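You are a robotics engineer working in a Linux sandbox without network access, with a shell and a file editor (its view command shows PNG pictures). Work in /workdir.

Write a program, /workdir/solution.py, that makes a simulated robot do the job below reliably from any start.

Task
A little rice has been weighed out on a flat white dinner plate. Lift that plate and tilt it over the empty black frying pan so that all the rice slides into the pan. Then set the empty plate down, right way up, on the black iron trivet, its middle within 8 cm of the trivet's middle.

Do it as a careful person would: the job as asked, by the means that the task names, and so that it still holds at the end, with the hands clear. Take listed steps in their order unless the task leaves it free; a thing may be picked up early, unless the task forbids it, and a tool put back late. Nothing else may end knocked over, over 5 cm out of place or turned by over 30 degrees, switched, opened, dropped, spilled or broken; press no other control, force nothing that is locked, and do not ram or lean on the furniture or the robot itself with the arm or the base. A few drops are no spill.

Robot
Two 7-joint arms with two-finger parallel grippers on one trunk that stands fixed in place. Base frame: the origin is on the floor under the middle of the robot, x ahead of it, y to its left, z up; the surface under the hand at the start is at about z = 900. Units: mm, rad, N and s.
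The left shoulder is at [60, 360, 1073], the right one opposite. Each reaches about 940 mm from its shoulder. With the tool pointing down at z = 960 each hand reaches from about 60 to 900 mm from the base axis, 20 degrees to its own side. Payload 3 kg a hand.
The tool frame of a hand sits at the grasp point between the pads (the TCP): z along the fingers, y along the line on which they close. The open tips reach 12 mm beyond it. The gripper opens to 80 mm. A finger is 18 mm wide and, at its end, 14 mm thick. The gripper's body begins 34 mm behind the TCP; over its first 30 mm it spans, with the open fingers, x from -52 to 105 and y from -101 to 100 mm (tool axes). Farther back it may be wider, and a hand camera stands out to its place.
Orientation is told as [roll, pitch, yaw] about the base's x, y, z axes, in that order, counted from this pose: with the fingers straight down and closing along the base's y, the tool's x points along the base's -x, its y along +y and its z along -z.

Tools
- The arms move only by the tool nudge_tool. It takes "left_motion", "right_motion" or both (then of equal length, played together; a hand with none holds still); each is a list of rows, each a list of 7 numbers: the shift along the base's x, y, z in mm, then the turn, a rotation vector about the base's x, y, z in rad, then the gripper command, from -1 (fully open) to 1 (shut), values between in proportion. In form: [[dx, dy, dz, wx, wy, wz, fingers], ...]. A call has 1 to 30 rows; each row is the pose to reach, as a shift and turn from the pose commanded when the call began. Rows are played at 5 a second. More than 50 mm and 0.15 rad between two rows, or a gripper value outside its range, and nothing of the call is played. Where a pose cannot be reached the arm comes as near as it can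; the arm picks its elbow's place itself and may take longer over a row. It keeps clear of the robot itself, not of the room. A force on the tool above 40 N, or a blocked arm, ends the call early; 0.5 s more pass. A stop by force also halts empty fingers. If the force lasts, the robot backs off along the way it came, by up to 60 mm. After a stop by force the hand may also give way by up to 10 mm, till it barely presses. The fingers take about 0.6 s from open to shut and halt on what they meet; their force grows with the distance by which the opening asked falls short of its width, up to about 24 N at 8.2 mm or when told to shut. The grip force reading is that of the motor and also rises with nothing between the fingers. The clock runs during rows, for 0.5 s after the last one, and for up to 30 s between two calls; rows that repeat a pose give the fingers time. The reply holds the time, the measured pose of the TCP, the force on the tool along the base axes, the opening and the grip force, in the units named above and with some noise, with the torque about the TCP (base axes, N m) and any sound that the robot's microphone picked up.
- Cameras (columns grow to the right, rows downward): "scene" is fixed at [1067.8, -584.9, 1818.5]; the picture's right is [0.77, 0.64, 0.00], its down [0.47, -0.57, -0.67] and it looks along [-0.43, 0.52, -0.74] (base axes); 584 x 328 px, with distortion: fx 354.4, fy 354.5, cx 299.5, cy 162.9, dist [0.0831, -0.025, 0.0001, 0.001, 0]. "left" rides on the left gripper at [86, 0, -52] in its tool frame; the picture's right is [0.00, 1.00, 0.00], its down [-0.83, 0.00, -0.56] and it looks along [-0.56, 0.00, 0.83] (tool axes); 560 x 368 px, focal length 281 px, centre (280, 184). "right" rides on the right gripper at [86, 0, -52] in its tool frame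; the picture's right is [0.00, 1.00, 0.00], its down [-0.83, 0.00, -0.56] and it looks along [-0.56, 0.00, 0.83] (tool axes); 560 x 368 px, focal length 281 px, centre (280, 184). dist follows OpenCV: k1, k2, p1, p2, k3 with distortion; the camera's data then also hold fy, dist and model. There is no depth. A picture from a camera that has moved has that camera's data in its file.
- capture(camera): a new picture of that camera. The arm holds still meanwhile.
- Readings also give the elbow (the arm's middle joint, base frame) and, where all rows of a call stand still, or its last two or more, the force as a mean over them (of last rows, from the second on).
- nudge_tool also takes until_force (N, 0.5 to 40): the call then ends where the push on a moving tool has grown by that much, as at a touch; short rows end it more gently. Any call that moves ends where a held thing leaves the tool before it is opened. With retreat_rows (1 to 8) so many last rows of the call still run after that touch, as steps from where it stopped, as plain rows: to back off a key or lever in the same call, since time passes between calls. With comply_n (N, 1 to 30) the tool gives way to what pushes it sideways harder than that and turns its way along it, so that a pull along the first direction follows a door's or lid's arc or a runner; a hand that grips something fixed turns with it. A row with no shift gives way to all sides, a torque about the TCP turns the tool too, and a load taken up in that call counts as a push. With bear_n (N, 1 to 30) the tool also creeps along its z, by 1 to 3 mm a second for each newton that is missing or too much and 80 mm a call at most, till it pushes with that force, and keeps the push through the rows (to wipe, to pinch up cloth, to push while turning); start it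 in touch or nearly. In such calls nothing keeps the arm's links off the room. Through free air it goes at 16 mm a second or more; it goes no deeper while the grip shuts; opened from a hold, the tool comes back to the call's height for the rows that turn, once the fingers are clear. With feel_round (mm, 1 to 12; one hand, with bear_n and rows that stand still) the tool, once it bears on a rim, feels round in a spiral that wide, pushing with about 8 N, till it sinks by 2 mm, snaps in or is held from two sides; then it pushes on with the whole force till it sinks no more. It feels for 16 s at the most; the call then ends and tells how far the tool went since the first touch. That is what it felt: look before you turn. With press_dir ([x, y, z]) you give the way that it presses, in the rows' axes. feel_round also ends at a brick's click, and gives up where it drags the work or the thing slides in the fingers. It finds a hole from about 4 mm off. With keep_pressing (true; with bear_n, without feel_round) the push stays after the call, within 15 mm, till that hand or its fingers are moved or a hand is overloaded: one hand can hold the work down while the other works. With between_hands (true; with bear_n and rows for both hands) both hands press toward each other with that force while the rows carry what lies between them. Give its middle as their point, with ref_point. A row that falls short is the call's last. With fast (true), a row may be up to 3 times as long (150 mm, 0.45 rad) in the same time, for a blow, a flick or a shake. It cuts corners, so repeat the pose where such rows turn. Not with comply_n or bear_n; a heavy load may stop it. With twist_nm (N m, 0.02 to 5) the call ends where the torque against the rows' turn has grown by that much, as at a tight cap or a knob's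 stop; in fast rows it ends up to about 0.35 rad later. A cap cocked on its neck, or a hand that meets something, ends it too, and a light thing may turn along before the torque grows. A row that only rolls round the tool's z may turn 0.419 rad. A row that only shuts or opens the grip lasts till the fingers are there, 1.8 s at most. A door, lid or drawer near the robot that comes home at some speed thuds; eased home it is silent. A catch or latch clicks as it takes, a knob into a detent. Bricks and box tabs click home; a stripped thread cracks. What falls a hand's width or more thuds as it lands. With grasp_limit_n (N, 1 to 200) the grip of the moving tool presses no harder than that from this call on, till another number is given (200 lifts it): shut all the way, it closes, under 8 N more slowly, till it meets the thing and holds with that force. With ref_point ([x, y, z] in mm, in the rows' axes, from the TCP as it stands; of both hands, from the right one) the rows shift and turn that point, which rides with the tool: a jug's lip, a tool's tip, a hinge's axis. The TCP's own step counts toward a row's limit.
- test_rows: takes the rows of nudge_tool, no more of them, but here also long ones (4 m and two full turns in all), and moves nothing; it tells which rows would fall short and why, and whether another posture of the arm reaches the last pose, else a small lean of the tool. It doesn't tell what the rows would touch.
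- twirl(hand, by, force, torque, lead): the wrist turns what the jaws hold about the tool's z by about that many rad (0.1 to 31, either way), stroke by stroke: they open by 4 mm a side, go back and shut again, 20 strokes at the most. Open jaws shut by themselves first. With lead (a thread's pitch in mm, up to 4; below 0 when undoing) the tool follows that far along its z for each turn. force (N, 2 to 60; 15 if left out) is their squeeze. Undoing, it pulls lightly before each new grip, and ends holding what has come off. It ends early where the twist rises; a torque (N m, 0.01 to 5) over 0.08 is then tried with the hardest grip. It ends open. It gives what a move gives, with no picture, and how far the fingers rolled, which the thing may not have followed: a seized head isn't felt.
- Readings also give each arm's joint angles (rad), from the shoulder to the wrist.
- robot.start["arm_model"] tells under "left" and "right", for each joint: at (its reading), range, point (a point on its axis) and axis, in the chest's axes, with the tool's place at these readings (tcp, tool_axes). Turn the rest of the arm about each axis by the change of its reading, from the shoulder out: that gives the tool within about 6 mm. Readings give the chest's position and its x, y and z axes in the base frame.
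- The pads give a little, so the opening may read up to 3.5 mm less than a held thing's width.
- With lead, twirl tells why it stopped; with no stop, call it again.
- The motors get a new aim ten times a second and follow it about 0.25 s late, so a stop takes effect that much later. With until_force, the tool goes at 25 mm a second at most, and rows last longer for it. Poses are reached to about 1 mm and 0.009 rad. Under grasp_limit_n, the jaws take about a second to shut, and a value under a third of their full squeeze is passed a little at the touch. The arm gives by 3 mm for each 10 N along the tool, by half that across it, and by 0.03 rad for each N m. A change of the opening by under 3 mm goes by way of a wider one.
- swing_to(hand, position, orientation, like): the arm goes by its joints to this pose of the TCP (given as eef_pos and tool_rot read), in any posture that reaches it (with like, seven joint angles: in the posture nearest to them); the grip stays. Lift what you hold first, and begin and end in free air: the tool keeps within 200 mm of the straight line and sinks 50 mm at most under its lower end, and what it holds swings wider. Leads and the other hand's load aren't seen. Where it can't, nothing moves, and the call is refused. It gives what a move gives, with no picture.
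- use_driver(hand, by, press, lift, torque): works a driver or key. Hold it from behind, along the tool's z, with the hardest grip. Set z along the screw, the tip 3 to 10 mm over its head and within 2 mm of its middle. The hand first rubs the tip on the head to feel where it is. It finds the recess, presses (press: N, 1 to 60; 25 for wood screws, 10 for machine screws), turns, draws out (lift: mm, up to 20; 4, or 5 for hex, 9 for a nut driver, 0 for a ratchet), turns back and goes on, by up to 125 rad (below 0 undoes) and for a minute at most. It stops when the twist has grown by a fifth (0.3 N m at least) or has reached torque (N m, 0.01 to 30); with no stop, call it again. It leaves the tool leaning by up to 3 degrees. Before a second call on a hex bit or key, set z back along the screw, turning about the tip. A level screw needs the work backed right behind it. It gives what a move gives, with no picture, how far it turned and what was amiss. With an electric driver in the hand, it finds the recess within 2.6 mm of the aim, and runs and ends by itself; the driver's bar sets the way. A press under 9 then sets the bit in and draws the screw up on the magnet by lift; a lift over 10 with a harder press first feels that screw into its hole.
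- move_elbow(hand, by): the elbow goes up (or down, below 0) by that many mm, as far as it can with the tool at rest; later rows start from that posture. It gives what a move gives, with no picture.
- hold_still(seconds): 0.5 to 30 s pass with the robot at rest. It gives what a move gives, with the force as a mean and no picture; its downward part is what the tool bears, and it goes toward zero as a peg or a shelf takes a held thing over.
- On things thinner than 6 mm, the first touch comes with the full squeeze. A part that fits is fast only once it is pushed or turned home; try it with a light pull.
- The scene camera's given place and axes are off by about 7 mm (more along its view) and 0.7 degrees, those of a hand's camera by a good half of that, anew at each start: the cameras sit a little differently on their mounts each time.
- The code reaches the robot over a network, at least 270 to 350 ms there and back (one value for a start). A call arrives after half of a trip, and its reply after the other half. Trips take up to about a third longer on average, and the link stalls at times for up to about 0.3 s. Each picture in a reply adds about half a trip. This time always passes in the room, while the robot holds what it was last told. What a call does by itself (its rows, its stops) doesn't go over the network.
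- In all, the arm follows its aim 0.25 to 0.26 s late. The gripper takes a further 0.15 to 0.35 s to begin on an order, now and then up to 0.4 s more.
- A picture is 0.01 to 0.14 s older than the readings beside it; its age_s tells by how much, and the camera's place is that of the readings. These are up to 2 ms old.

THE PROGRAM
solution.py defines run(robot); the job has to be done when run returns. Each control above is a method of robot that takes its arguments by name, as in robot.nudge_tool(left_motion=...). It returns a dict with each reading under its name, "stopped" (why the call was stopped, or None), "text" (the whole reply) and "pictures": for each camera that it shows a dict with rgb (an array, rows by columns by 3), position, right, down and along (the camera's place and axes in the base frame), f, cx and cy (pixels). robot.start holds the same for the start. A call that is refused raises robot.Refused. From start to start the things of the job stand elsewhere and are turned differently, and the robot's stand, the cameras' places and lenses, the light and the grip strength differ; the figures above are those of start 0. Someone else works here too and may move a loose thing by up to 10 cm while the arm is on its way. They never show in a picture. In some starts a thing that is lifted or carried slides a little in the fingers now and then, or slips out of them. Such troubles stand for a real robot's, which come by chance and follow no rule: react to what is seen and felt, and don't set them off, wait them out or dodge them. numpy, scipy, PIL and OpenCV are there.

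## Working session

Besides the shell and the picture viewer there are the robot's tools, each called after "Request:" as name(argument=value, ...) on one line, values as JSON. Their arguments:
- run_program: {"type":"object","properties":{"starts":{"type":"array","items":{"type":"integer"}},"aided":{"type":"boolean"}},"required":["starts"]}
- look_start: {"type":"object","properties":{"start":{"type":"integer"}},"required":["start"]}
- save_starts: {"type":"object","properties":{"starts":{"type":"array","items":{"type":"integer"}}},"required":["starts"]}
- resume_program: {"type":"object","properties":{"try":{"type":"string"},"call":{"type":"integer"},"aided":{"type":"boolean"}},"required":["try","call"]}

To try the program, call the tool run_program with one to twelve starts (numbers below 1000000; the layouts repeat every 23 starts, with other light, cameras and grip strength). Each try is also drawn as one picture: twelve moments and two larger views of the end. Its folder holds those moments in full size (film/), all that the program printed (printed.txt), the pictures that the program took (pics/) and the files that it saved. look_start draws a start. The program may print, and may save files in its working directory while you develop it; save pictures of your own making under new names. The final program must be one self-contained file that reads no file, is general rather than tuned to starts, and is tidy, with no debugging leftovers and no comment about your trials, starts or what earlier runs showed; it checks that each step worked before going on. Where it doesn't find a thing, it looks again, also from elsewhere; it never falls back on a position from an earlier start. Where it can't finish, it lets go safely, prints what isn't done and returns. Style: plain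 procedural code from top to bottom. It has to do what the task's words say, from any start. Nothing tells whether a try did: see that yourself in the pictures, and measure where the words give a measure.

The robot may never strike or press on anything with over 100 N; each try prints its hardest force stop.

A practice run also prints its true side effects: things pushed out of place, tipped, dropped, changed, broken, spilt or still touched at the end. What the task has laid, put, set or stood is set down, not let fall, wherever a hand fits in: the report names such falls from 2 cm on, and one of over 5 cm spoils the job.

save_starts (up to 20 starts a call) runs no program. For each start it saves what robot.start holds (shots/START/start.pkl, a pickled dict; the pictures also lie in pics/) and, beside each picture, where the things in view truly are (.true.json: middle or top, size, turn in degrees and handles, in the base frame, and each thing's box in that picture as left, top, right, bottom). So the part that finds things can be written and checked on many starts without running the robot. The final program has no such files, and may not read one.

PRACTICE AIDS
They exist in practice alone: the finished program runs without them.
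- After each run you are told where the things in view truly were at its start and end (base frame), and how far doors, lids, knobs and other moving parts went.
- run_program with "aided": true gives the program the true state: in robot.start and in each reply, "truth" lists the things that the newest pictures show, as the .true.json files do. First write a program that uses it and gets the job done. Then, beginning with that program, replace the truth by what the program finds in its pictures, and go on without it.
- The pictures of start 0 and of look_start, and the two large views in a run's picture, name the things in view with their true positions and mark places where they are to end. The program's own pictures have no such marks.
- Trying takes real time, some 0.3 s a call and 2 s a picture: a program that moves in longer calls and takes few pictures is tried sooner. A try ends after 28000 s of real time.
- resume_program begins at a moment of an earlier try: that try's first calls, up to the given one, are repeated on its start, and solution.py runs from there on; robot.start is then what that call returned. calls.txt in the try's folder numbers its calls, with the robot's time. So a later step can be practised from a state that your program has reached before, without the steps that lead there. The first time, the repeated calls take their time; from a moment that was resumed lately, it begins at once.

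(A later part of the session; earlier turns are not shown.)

View /workdir/m0.png

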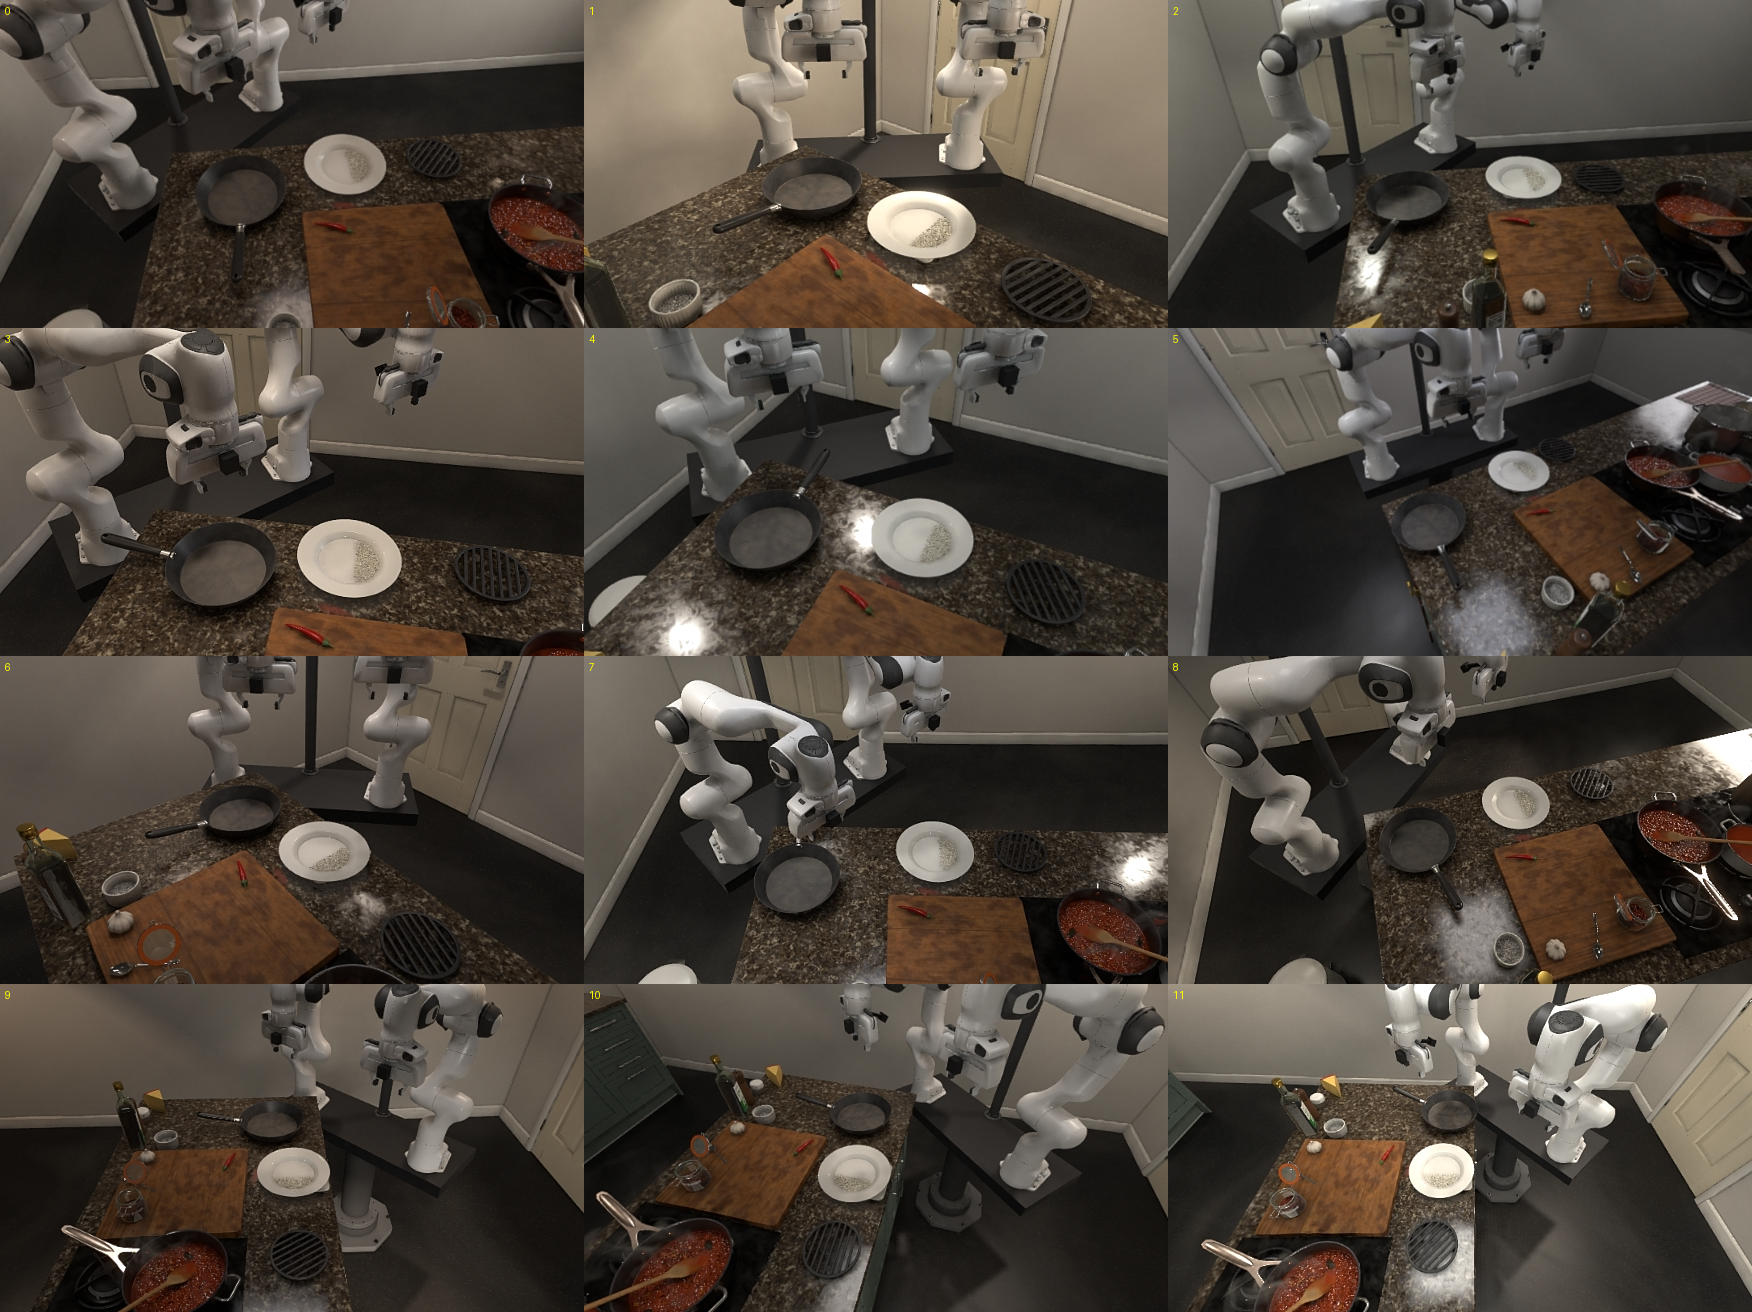

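View /workdir/m1.png

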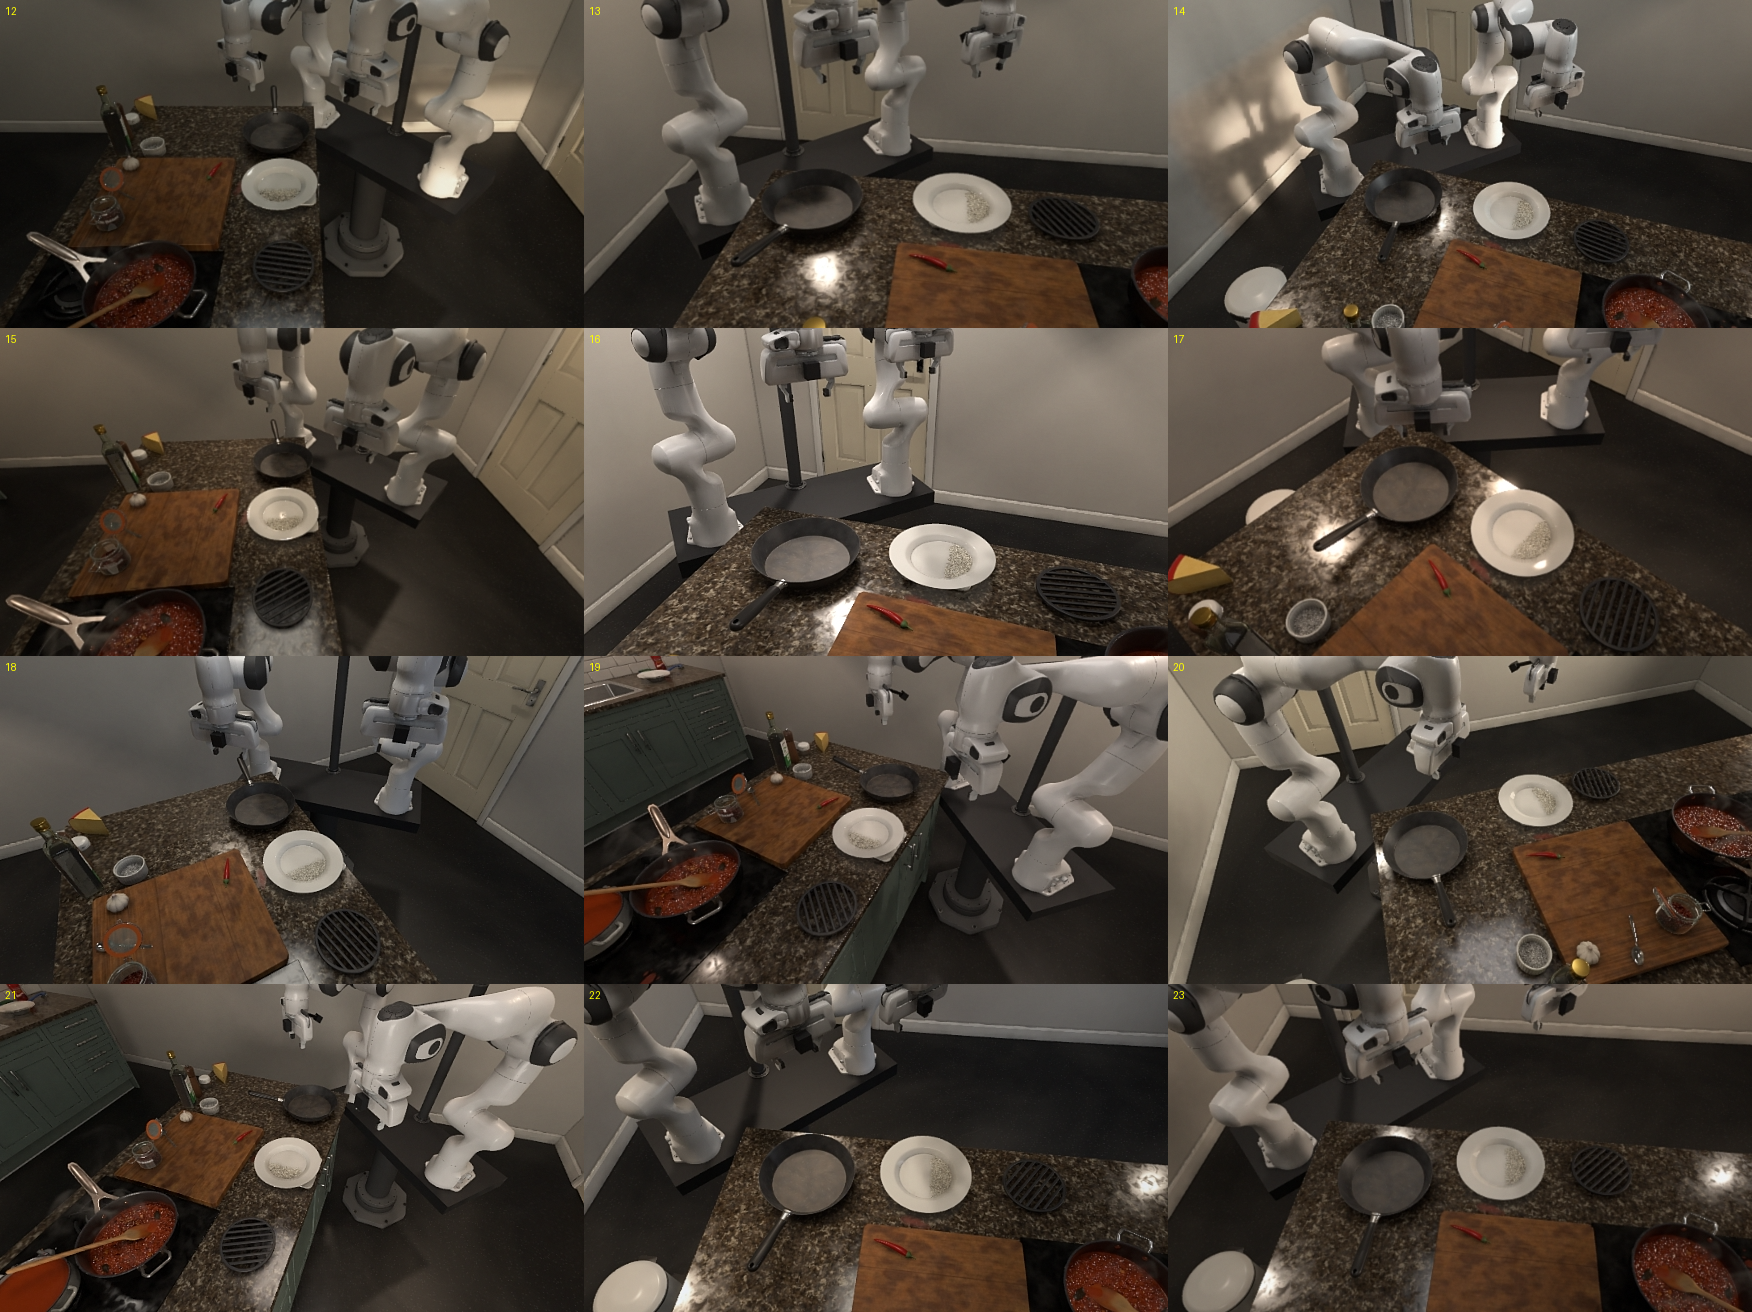

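```bash
cd /workdir; cat > show2.py <<'E'
import json,pickle,numpy as np
from PIL import Image,ImageDraw
W=Image.new('RGB',(560*3,368*4))
for j,i in enumerate([1,3,4,5,7,10,12,15,16,20,21,28]):
    s=pickle.load(open(f'shots/{i}/start.pkl','rb'))
    im=Image.fromarray(s['pictures']['left']['rgb']); ImageDraw.Draw(im).text((5,5),str(i),fill='yellow')
    W.paste(im,(560*(j%3),368*(j//3)))
W.save('m2.png')
W=Image.new('RGB',(1600,1200))
for j,i in enumerate([1,9,19,21]):
    s=pickle.load(open(f'shots/{i}/start.pkl','rb'))
    t=[t for t in json.load(open(f'shots/{i}/pics/000_scene.true.json'))['things'] if t['name']=='dinner plate'][0]
    b=t['box'];cx=(b[0]+b[2])//2;cy=(b[1]+b[3])//2
    im=Image.fromarray(s['pictures']['scene']['rgb']).crop((cx-80,cy-60,cx+80,cy+60)).resize((800,600),Image.BICUBIC)
    W.paste(im,(800*(j%2),600*(j//2)))
W.save('m3.png')
E
python3 show2.py; cat shots/3/pics/000_*.true.json
```

```text
{"time_s": 0.0, "things": [{"name": "dinner plate", "centre": [663.0, 115.0, 930.0], "size": [270.0, 266.0, 25.0], "yaw": -135.0, "tilt": 0, "foot_top_z": [918.0, 943.0], "box": [0, 87, 185, 245]}, {"name": "frying pan", "centre": [426.0, -225.0, 943.0], "size": [456.0, 280.0, 86.0], "yaw": -136.0, "tilt": 0, "foot_top_z": [900.0, 986.0], "handles": [[312.0, -336.0, 964.0]]}, {"name": "trivet", "top": [900.0, 390.0, 918.0], "size": [122.0, 122.0], "yaw": 127.0}, {"name": "chilli", "centre": [785.0, -106.0, 939.0], "size": [123.0, 18.0, 18.0], "yaw": 25.0, "tilt": 0, "foot_top_z": [930.0, 948.0], "box": [0, 238, 26, 259]}, {"name": "kitchen scale tare button", "centre": [551.0, 149.0, 919.0], "handles": [[551.0, 149.0, 921.0]], "moves": "slides", "axis": [0.0, 0.0, -1.0], "now": -0.0, "shut_open": [0.0, 2.0], "box": [91, 92, 104, 99]}, {"name": "kitchen scale",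 "centre": [651.0, 127.0, 909.0], "size": [170.0, 220.0, 18.0], "yaw": -135.0, "tilt": 0, "foot_top_z": [900.0, 918.0], "box": [72, 75, 190, 169]}]}{"time_s": 0.0, "things": [{"name": "dinner plate", "centre": [663.0, 115.0, 930.0], "size": [270.0, 266.0, 25.0], "yaw": -135.0, "tilt": 0, "foot_top_z": [918.0, 943.0], "box": [367, 66, 560, 234]}, {"name": "frying pan", "centre": [426.0, -225.0, 943.0], "size": [456.0, 280.0, 86.0], "yaw": -136.0, "tilt": 0, "foot_top_z": [900.0, 986.0], "handles": [[312.0, -336.0, 964.0]], "box": [130, 0, 399, 146]}, {"name": "trivet", "top": [900.0, 390.0, 918.0], "size": [122.0, 122.0], "yaw": 127.0}, {"name": "chilli", "centre": [785.0, -106.0, 939.0], "size": [123.0, 18.0, 18.0], "yaw": 25.0, "tilt": 0, "foot_top_z": [930.0, 948.0], "box": [289, 198, 317, 249]}, {"name": "kitchen scale tare button", "centre": [551.0, 149.0, 919.0], "handles": [[551.0, 149.0, 921.0]], "moves": "slides", "axis": [0.0, 0.0, -1.0], "now": -0.0, "shut_open": [0.0, 2.0]}, {"name": "kitchen scale", "centre": [651.0, 127.0, 909.0], "size": [170.0, 220.0, 18.0], "yaw": -135.0, "tilt": 0, "foot_top_z": [900.0, 918.0], "box": [483, 55, 531, 152]}]}{"time_s": 0.0, "things": [{"name": "dinner plate", "centre": [663.0, 115.0, 930.0], "size": [270.0, 266.0, 25.0], "yaw": -135.0, "tilt": 0, "foot_top_z": [918.0, 943.0], "box": [297, 191, 402, 270]}, {"name": "frying pan", "centre": [426.0, -225.0, 943.0], "size": [456.0, 280.0, 86.0], "yaw": -136.0, "tilt": 0, "foot_top_z": [900.0, 986.0], "handles": [[312.0, -336.0, 964.0]], "box": [100, 193, 276, 282]}, {"name": "trivet", "top": [900.0, 390.0, 918.0], "size": [122.0, 122.0], "yaw": 127.0}, {"name": "chilli", "centre": [785.0, -106.0, 939.0], "size": [123.0, 18.0, 18.0], "yaw": 25.0, "tilt": 0, "foot_top_z": [930.0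, 948.0], "box": [285, 296, 334, 321]}, {"name": "kitchen scale tare button", "centre": [551.0, 149.0, 919.0], "handles": [[551.0, 149.0, 921.0]], "moves": "slides", "axis": [0.0, 0.0, -1.0], "now": -0.0, "shut_open": [0.0, 2.0]}, {"name": "kitchen scale", "centre": [651.0, 127.0, 909.0], "size": [170.0, 220.0, 18.0], "yaw": -135.0, "tilt": 0, "foot_top_z": [900.0, 918.0]}]}
```

View /workdir/m2.png

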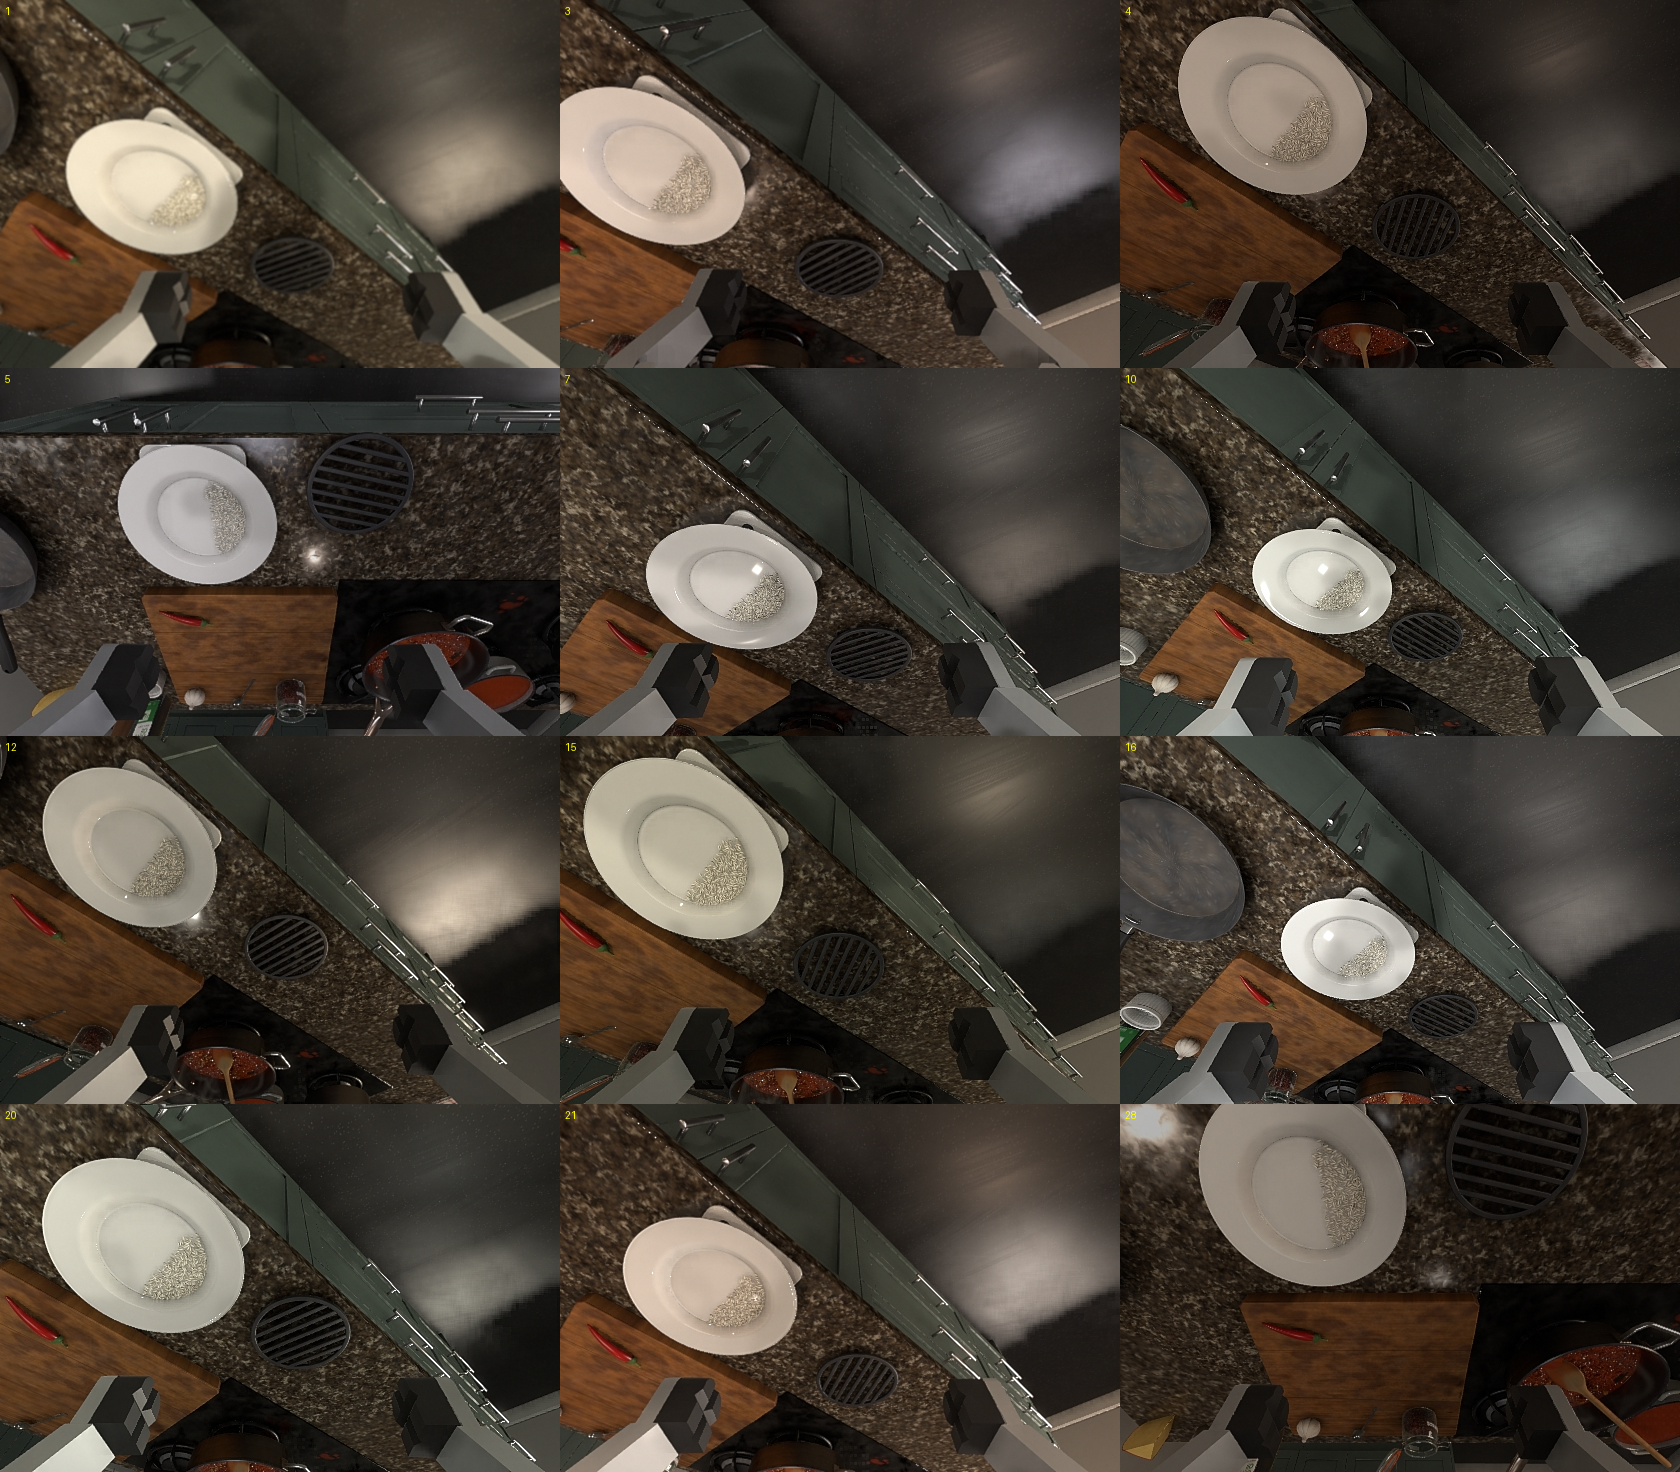

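View /workdir/m3.png

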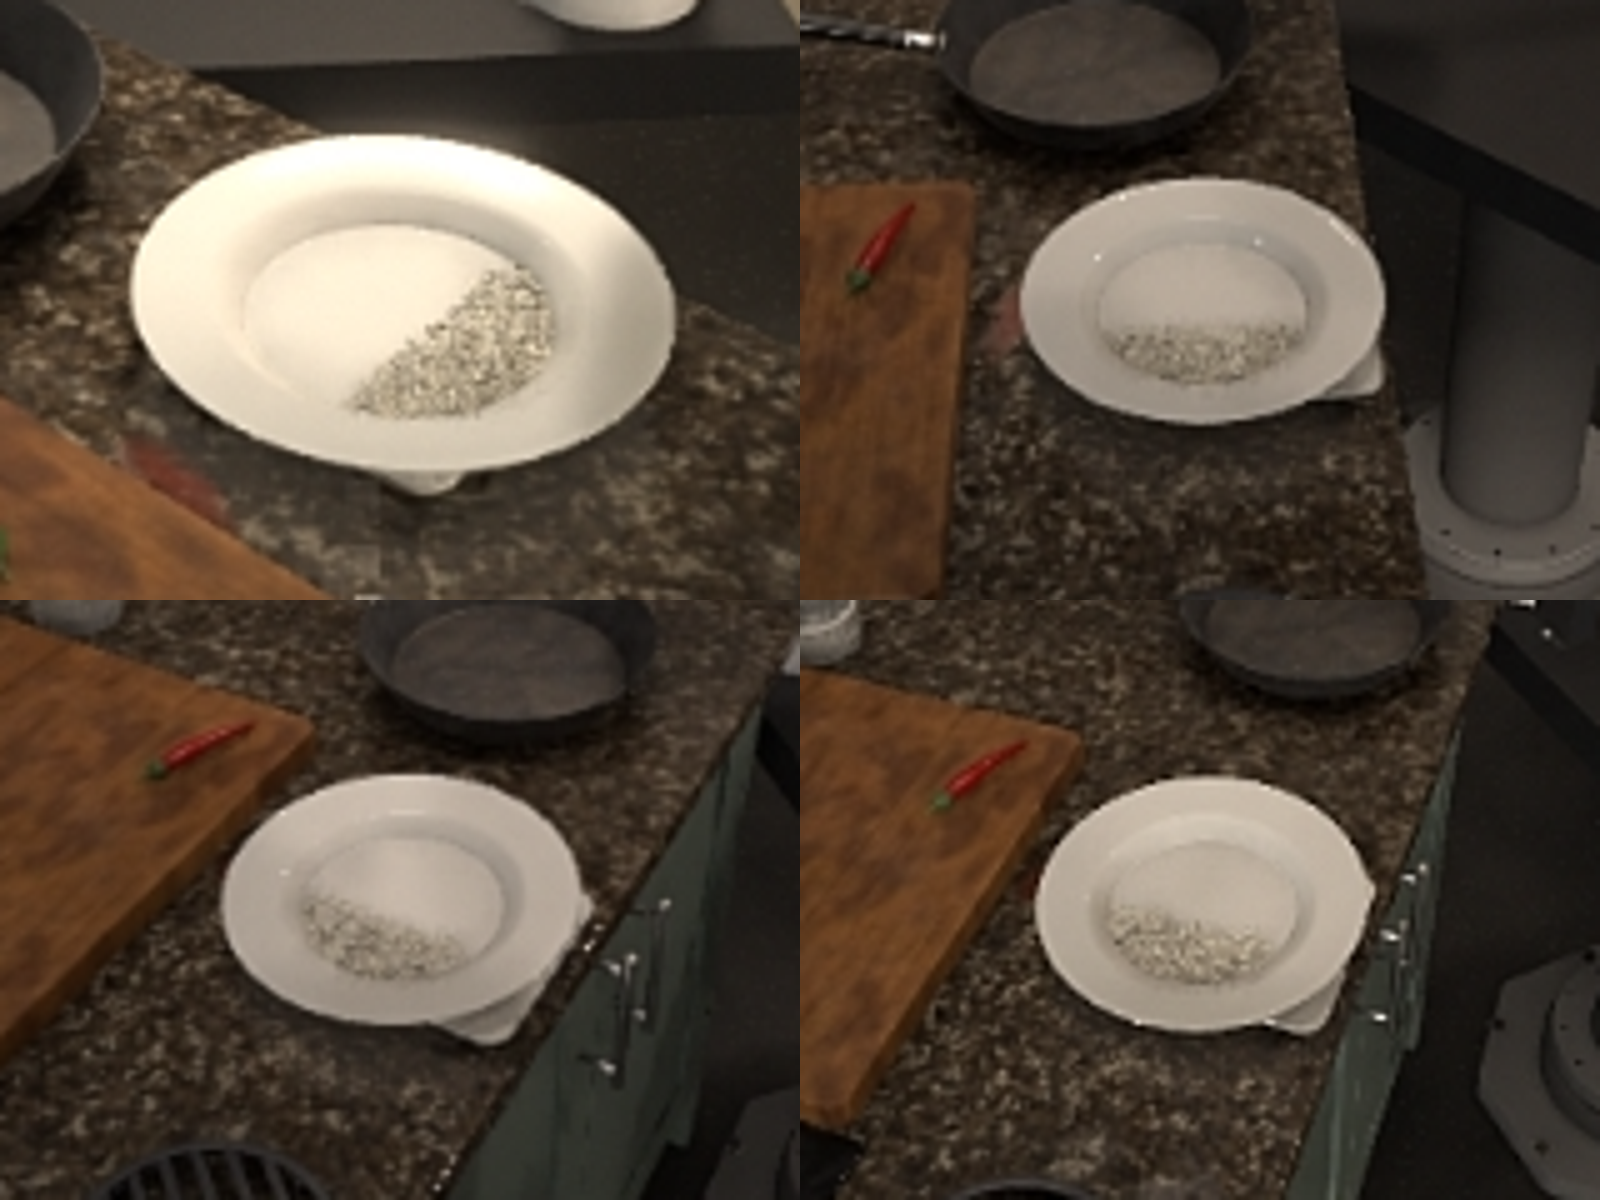

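```bash
cd /workdir; cat > dev.py <<'E'
import json,pickle,numpy as np,cv2
from scipy.spatial.transform import Rotation as Rot
from PIL import Image
def load(i):
    s=pickle.load(open(f'/workdir/shots/{i}/start.pkl','rb'))
    th={}
    for c in ['scene','left','right']:
        for t in json.load(open(f'/workdir/shots/{i}/pics/000_{c}.true.json'))['things']: th[t['name']]=t
    return s,th
def loadpic(path):
    p=json.load(open(path[:-4]+'.json'))
    for k in ['position','right','down','along']: p[k]=np.array(p[k])
    p['rgb']=np.array(Image.open(path).convert('RGB'))
    return p
def project(p,P):
    d=np.asarray(P,float)-p['position']
    z=d@p['along']; x=d@p['right']/z; y=d@p['down']/z
    if 'dist' in p and p['dist'] is not None:
        k1,k2,p1,p2,k3=p['dist']; r2=x*x+y*y; g=1+k1*r2+k2*r2**2+k3*r2**3
        x,y=x*g+2*p1*x*y+p2*(r2+2*x*x), y*g+p1*(r2+2*y*y)+2*p2*x*y
    return np.stack([p['cx']+p['f']*x,p['cy']+p.get('fy',p['f'])*y],-1)
def frame(th):
    t=th['dinner plate']; a=np.radians(t['yaw']+90)
    n=np.array([np.cos(a),np.sin(a),0]); u=np.array([-n[1],n[0],0])
    return np.array(t['centre'][:2]+[0.]),u,n
def ortho(p,o,u,n,z,ur=(-600,500),nr=(-250,450),res=1.0):
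    U,N=np.meshgrid(np.arange(ur[1],ur[0],-res),np.arange(nr[1],nr[0],-res))
    P=o+U[...,None]*u+N[...,None]*n+np.array([0,0,z])
    q=project(p,P).astype(np.float32)
    return cv2.remap(p['rgb'],q[...,0],q[...,1],cv2.INTER_CUBIC)
E
cat > o1.py <<'E'
from dev import *
ims=[]
for i,c in [(5,'left'),(4,'left'),(3,'scene'),(21,'scene')]:
    s,th=load(i); o,u,n=frame(th)
    im=ortho(s['pictures'][c],o,u,n,900,(-450,450),(-250,300))
    im=(255*(im/255)**0.7).astype(np.uint8)
    for k in range(-250,300,50):
        cv2.line(im,(0,300-k),(25,300-k),(255,255,0),1); cv2.putText(im,str(k),(28,304-k),0,0.4,(255,255,0))
    cv2.circle(im,(450,300),135,(0,255,0),1)
    ims.append(im)
Image.fromarray(np.vstack([np.hstack(ims[:2]),np.hstack(ims[2:])])).save('m0.png')
for i in range(23):
    s,th=load(i); o,u,n=frame(th)
    t=th['frying pan']; a=np.radians(t['yaw']); c=np.array(t['centre'])-88*np.array([np.cos(a),np.sin(a),0])
    tr=np.array(th['trivet']['top'])
    print(i,'pan',c[:2].round(),round((c-o)@u),round((c-o)@n),'hdl',round(t['yaw']-th['dinner plate']['yaw']-90),'triv',round((tr-o)@u),round((tr-o)@n))
E
python3 o1.py
```

```text
0 pan [ 481. -184.] -340 82 hdl 0 triv 310 -18
1 pan [ 498. -200.] -340 55 hdl 5 triv 312 -18
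2 pan [ 422. -227.] -412 71 hdl -18 triv 285 5
3 pan [ 489. -164.] -320 74 hdl -91 triv 362 -27
4 pan [ 493. -258.] -384 144 hdl 179 triv 324 18Traceback (most recent call last):
  File "/workdir/o1.py", line 15, in <module>
    tr=np.array(th['trivet']['top'])
                ~~~~~~~~~~~~^^^^^^^
KeyError: 'top'
```

View /workdir/m0.png

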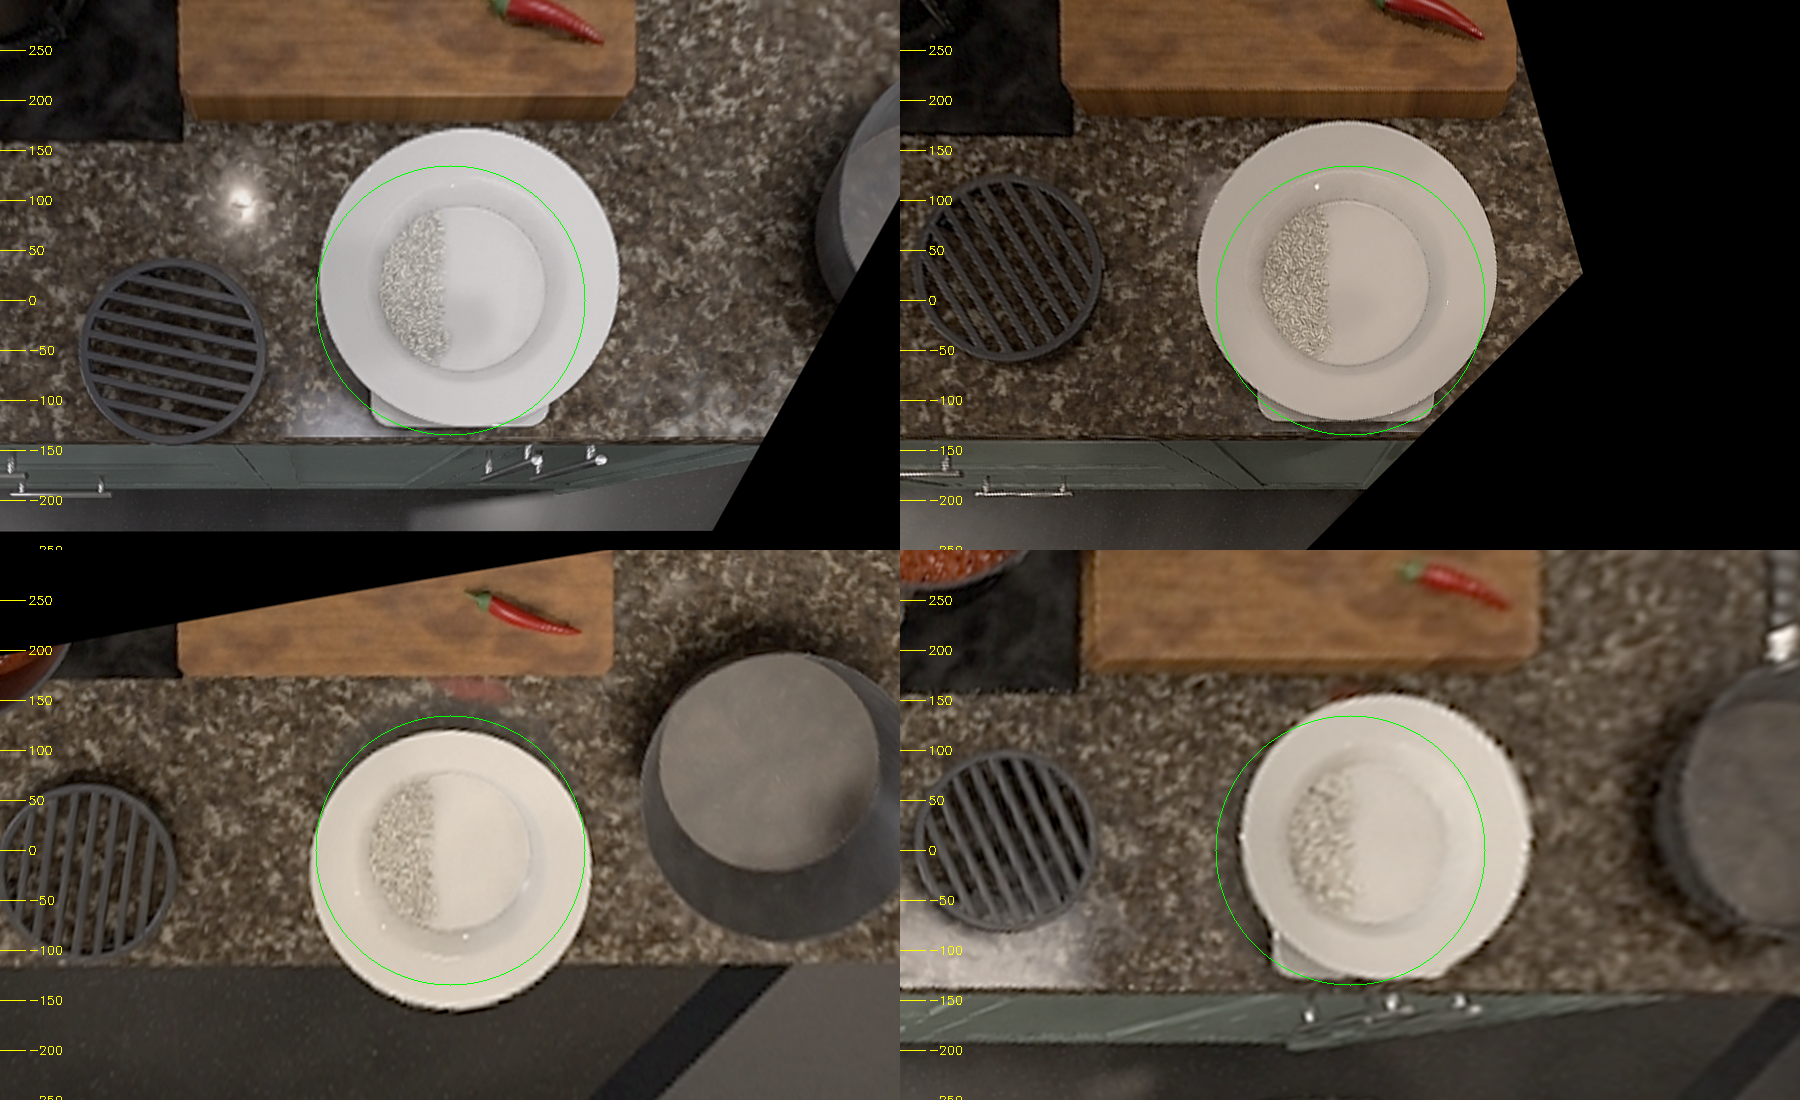

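```bash
cd /workdir; cat >> dev.py <<'E'
def things(th):
    o,u,n=frame(th)
    t=th['frying pan']; a=np.radians(t['yaw']); c=np.array(t['centre'])-88*np.array([np.cos(a),np.sin(a),0])
    tr=np.array(th['trivet'].get('top',th['trivet'].get('centre')))
    return o,u,n,c,tr,a
class Arm:
    def __init__(s,start,hand):
        m=start['arm_model'][hand]; s.at=np.array(m['at']); s.rng=np.array(m['range'])
        C=np.array(start['chest axes']).T; c=np.array(start['chest position'])
        s.pt=np.array(m['point'])@C.T+c; s.ax=np.array(m['axis'])@C.T; s.ax/=np.linalg.norm(s.ax,axis=1)[:,None]
        s.tcp=C@m['tcp']+c; s.R=C@np.array(m['tool_axes']).T
    def fk(s,q):
        R=np.eye(3); t=np.zeros(3); P=[];A=[]
        for i in range(7):
            P.append(R@s.pt[i]+t); A.append(R@s.ax[i])
            Ri=Rot.from_rotvec(s.ax[i]*(q[i]-s.at[i])).as_matrix()
            t=t+R@(s.pt[i]-Ri@s.pt[i]); R=R@Ri
        return R@s.tcp+t,R@s.R,np.array(P),np.array(A)
    def ik(s,p,R,q0,it=100,m=0.0):
        q=np.array(q0,float)
        for k in range(it):
            x,Rx,P,A=s.fk(q)
            e=np.r_[(p-x)/300,Rot.from_matrix(R@Rx.T).as_rotvec()]
            if np.abs(e).max()<1e-4: break
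            J=np.vstack([np.cross(A,x-P).T/300,A.T])
            free=np.ones(7)
            for _ in range(3):
                Jf=J*free
                dq=Jf.T@np.linalg.solve(Jf@Jf.T+1e-3*np.eye(6),e)
                bad=((q+dq<s.rng[:,0]+m)|(q+dq>s.rng[:,1]-m))&(free>0)&((q<=s.rng[:,0]+m+1e-6)|(q>=s.rng[:,1]-m-1e-6))
                if not bad.any(): break
                free[bad]=0
            dq*=min(1,0.3/max(1e-9,np.abs(dq).max()))
            q=np.clip(q+dq,s.rng[:,0]+m,s.rng[:,1]-m)
        return q,np.linalg.norm(e[:3])*300,np.linalg.norm(e[3:])
def toolR(az,pitch,side):
    z=np.array([np.cos(az)*np.cos(pitch),np.sin(az)*np.cos(pitch),-np.sin(pitch)])
    x=side*np.array([-np.sin(az),np.cos(az),0])
    return np.stack([x,np.cross(z,x),z],1)
E
cat > k1.py <<'E'
from dev import *
np.set_printoptions(precision=2,suppress=True,linewidth=200)
for i in range(23):
    s,th=load(i); o,u,n,c,tr,a=things(th)
    print(i,'pan',c[:2].round(),round((c-o)@u),round((c-o)@n),'hdl',round(th['frying pan']['yaw']-th['dinner plate']['yaw']-90),'triv',round((tr-o)@u),round((tr-o)@n))
rg=np.random.default_rng(0)
for i in [0,5,21,12]:
    s,th=load(i); o,u,n,c,tr,a=things(th); A=Arm(s,'left'); az=np.arctan2(n[1],n[0])
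    for side in (1,-1):
      for nm,P in (('grasp',o),('place',tr*[1,1,0])):
        R=toolR(az,np.radians(12),side); p=P-110*n+[0,0,935]
        sol=[]
        for k in range(25):
            q,e,er=A.ik(p,R,rg.uniform(A.rng[:,0],A.rng[:,1]) if k else A.at)
            if e<1 and er<.01: sol.append(q)
        sol.sort(key=lambda q:np.abs(q-A.at).sum())
        print(i,side,nm,len(sol))
        for q in sol[:3]: print('    ',q,A.fk(q)[2][3].round(),A.fk(q)[2][5].round())
E
python3 k1.py
```

```text
0 pan [ 481. -184.] -340 82 hdl 0 triv 310 -18
1 pan [ 498. -200.] -340 55 hdl 5 triv 312 -18
2 pan [ 422. -227.] -412 71 hdl -18 triv 285 5
3 pan [ 489. -164.] -320 74 hdl -91 triv 362 -27
4 pan [ 493. -258.] -384 144 hdl 179 triv 324 18
5 pan [ 651. -318.] -468 63 hdl -6 triv 276 -56
6 pan [ 481. -184.] -340 82 hdl 0 triv 365 27
7 pan [ 460. -333.] -460 122 hdl 188 triv 304 -25
8 pan [ 454. -183.] -409 63 hdl 13 triv 360 -23
9 pan [ 481. -184.] -340 82 hdl 0 triv 346 -4
10 pan [ 552. -184.] -340 82 hdl 0 triv 279 -18
11 pan [ 403. -127.] -355 -13 hdl -21 triv 298 12
12 pan [ 451. -207.] -327 27 hdl -85 triv 329 -25
13 pan [ 405. -212.] -414 49 hdl -17 triv 276 -1
14 pan [ 428. -199.] -388 56 hdl 12 triv 312 19
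15 pan [ 418. -112.] -334 -13 hdl -82 triv 314 13
16 pan [ 552. -184.] -340 82 hdl 0 triv 322 16
17 pan [ 516. -219.] -340 81 hdl 0 triv 298 21
18 pan [ 470. -171.] -339 15 hdl -94 triv 286 13
19 pan [ 481. -184.] -340 82 hdl 0 triv 315 -40
20 pan [ 458. -288.] -430 89 hdl 2 triv 275 -39
21 pan [ 468. -202.] -412 36 hdl 14 triv 347 6
22 pan [ 518. -160.] -347 42 hdl -12 triv 322 -9
0 1 grasp 9
     [ 0.3   0.18 -0.15  2.51  2.39  1.03  1.9 ] [ 194.  331. 1369.] [ 434.  304. 1059.]
     [ 1.22  0.35 -1.05  2.54  2.47  1.2   2.08] [ 178.  247. 1356.] [ 423.  294. 1053.]
     [ 1.22  0.35 -1.05  2.54  2.47  1.2   2.08] [ 178.  247. 1356.] [ 423.  294. 1053.]
0 1 place 5
     [ 0.63  1.18 -1.17  1.82  2.52  1.69 -3.64] [ 350.  242. 1165.] [ 601.  507. 1019.]
     [ 1.83 -1.73 -1.73  1.82 -0.57  0.26 -2.8 ] [ 219.  638. 1010.] [586. 514. 949.]
     [ 1.93 -1.31 -1.86  1.82  0.63  0.27 -3.65] [ 243.  624. 1131.] [ 601.  507. 1020.]
0 -1 grasp 12
     [ 0.08  0.18  0.07  2.51  2.38  1.   -1.27] [ 197.  343. 1369.] [ 436.  305. 1060.]
     [ 0.52  0.19 -0.37  2.52  2.4   1.06 -1.21] [ 192.  318. 1369.] [ 432.  302. 1059.]
     [-0.48  0.22  0.62  2.5   2.36  0.93 -1.34] [ 203.  380. 1366.] [ 440.  309. 1062.]
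0 -1 place 10
     [-0.07  0.68 -0.25  1.75  1.92  1.18 -0.81] [ 319.  398. 1269.] [ 616.  516. 1040.]
     [-0.4   0.67  0.15  1.74  1.76  1.01 -0.85] [ 305.  450. 1270.] [ 618.  517. 1043.]
     [-0.98  0.92  0.91  1.74  1.32  0.6  -0.84] [ 271.  558. 1223.] [ 617.  517. 1042.]
5 1 grasp 11
     [-0.23  0.    0.91  2.77 -2.37  1.08  1.31] [ 125.  308. 1389.] [ 293.  173. 1061.]
     [-0.95  0.3   1.57  2.8  -2.46  1.27  1.12] [ 180.  387. 1375.] [ 292.  188. 1055.]
     [-1.06  1.07  1.42  2.87 -2.86  1.63  0.55] [ 269.  569. 1213.] [ 285.  225. 1023.]
5 1 place 2
     [ 0.71 -0.82 -1.49  3.04  2.68  0.72  0.92] [ -57.  570. 1294.] [ 234.  479. 1047.]
     [-2.43  1.17  1.39  2.99  2.74  0.56  0.46] [-111.  616. 1181.] [ 228.  505. 1016.]
5 -1 grasp 8
     [ 0.24  0.    0.44  2.77 -2.37  1.08 -1.83] [ 124.  308. 1389.] [ 293.  173. 1061.]
     [-0.72 -1.72  1.96  2.52  2.86  0.18  0.67] [-122.  101.  994.] [264.  81. 925.]
     [-0.71 -1.73  1.96  2.52  2.86  0.19  0.68] [-122.  101.  992.] [264.  81. 924.]
5 -1 place 3
     [ 0.71 -0.82 -1.49  3.04  2.68  0.72 -2.22] [ -57.  570. 1294.] [ 234.  479. 1047.]
     [ 0.71 -0.82 -1.49  3.04  2.68  0.72 -2.22] [ -57.  570. 1294.] [ 234.  479. 1047.]
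     [-2.42  0.9   1.59  3.03  2.68  0.69 -2.31] [ -70.  585. 1271.] [ 233.  486. 1041.]
21 1 grasp 12
     [-0.38  0.38  0.53  2.26  2.29  0.84  1.85] [ 245.  390. 1340.] [ 509.  307. 1061.]
     [ 0.67  0.37 -0.54  2.3   2.39  1.08  2.07] [ 228.  281. 1342.] [ 495.  295. 1054.]
     [-0.86  0.63  1.03  2.22  2.24  0.6   1.63] [ 257.  480. 1304.] [ 523.  320. 1064.]
21 1 place 7
     [-0.92  1.69  1.47  1.24 -0.28  0.46 -3.02] [ 314.  560. 1026.] [700. 517. 968.]
     [ 2.22 -1.71 -1.65  1.23 -0.32  0.46 -3.  ] [ 313.  560. 1022.] [700. 517. 966.]
     [ 2.22 -1.72 -1.65  1.23 -0.34  0.47 -2.99] [ 313.  559. 1021.] [700. 517. 965.]
21 -1 grasp 14
     [ 0.21  0.33 -0.08  2.29  2.34  0.97 -1.17] [ 236.  329. 1346.] [ 501.  300. 1057.]
     [-1.01  1.27  1.09  2.34 -0.62 -0.58  0.71] [ 289.  585. 1130.] [457. 297. 922.]
     [ 1.45  1.1  -1.3   2.38  2.77  1.5  -0.51] [ 174.   81. 1198.] [ 465.  275. 1020.]
21 -1 place 9
     [-0.29  1.02  0.09  1.15  1.64  0.96 -0.58] [ 361.  441. 1170.] [ 718.  518. 1025.]
     [-0.51  1.07  0.48  1.15  1.34  0.79 -0.56] [ 351.  479. 1160.] [ 717.  517. 1024.]
     [-0.55  1.09  0.55  1.16  1.27  0.76 -0.55] [ 349.  487. 1157.] [ 717.  517. 1023.]
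12 1 grasp 3
     [0.31 0.22 0.01 2.45 2.56 0.94 1.83] [ 201.  314. 1364.] [ 439.  236. 1061.]
     [ 1.33  0.38 -0.99  2.48  2.63  1.1   2.07] [ 165.  222. 1350.] [ 424.  224. 1053.]
     [-1.88 -0.35  2.22  2.48  2.62  1.08  2.04] [ 170.  233. 1353.] [ 425.  225. 1055.]
12 1 place 6
     [-1.22  1.73  1.39  1.83 -0.67  0.17 -2.7 ] [ 243.  623. 1009.] [595. 464. 941.]
     [ 0.73  1.16 -1.16  1.84  2.55  1.61 -3.64] [ 336.  215. 1170.] [ 608.  454. 1019.]
     [-1.15  1.37  1.33  1.83  0.6   0.15 -3.64] [ 262.  613. 1115.] [ 609.  454. 1019.]
12 -1 grasp 8
     [ 0.38  0.22 -0.06  2.45  2.57  0.95 -1.3 ] [ 199.  310. 1364.] [ 438.  236. 1061.]
     [ 1.71  0.85 -1.3   2.52  2.8   1.3  -0.69] [ 105.  100. 1265.] [ 402.  209. 1032.]
     [-1.39 -0.99  1.82  2.53  2.86  1.34 -0.58] [  89.   75. 1230.] [ 397.  206. 1025.]
12 -1 place 12
     [-0.19  0.65  0.    1.75  1.9   1.02 -0.87] [ 313.  407. 1274.] [ 627.  465. 1044.]
     [ 0.42  0.81 -0.73  1.79  2.21  1.34 -0.72] [ 330.  300. 1248.] [ 619.  460. 1035.]
     [-0.64  0.74  0.56  1.74  1.67  0.76 -0.92] [ 299.  482. 1259.] [ 630.  467. 1046.]
```

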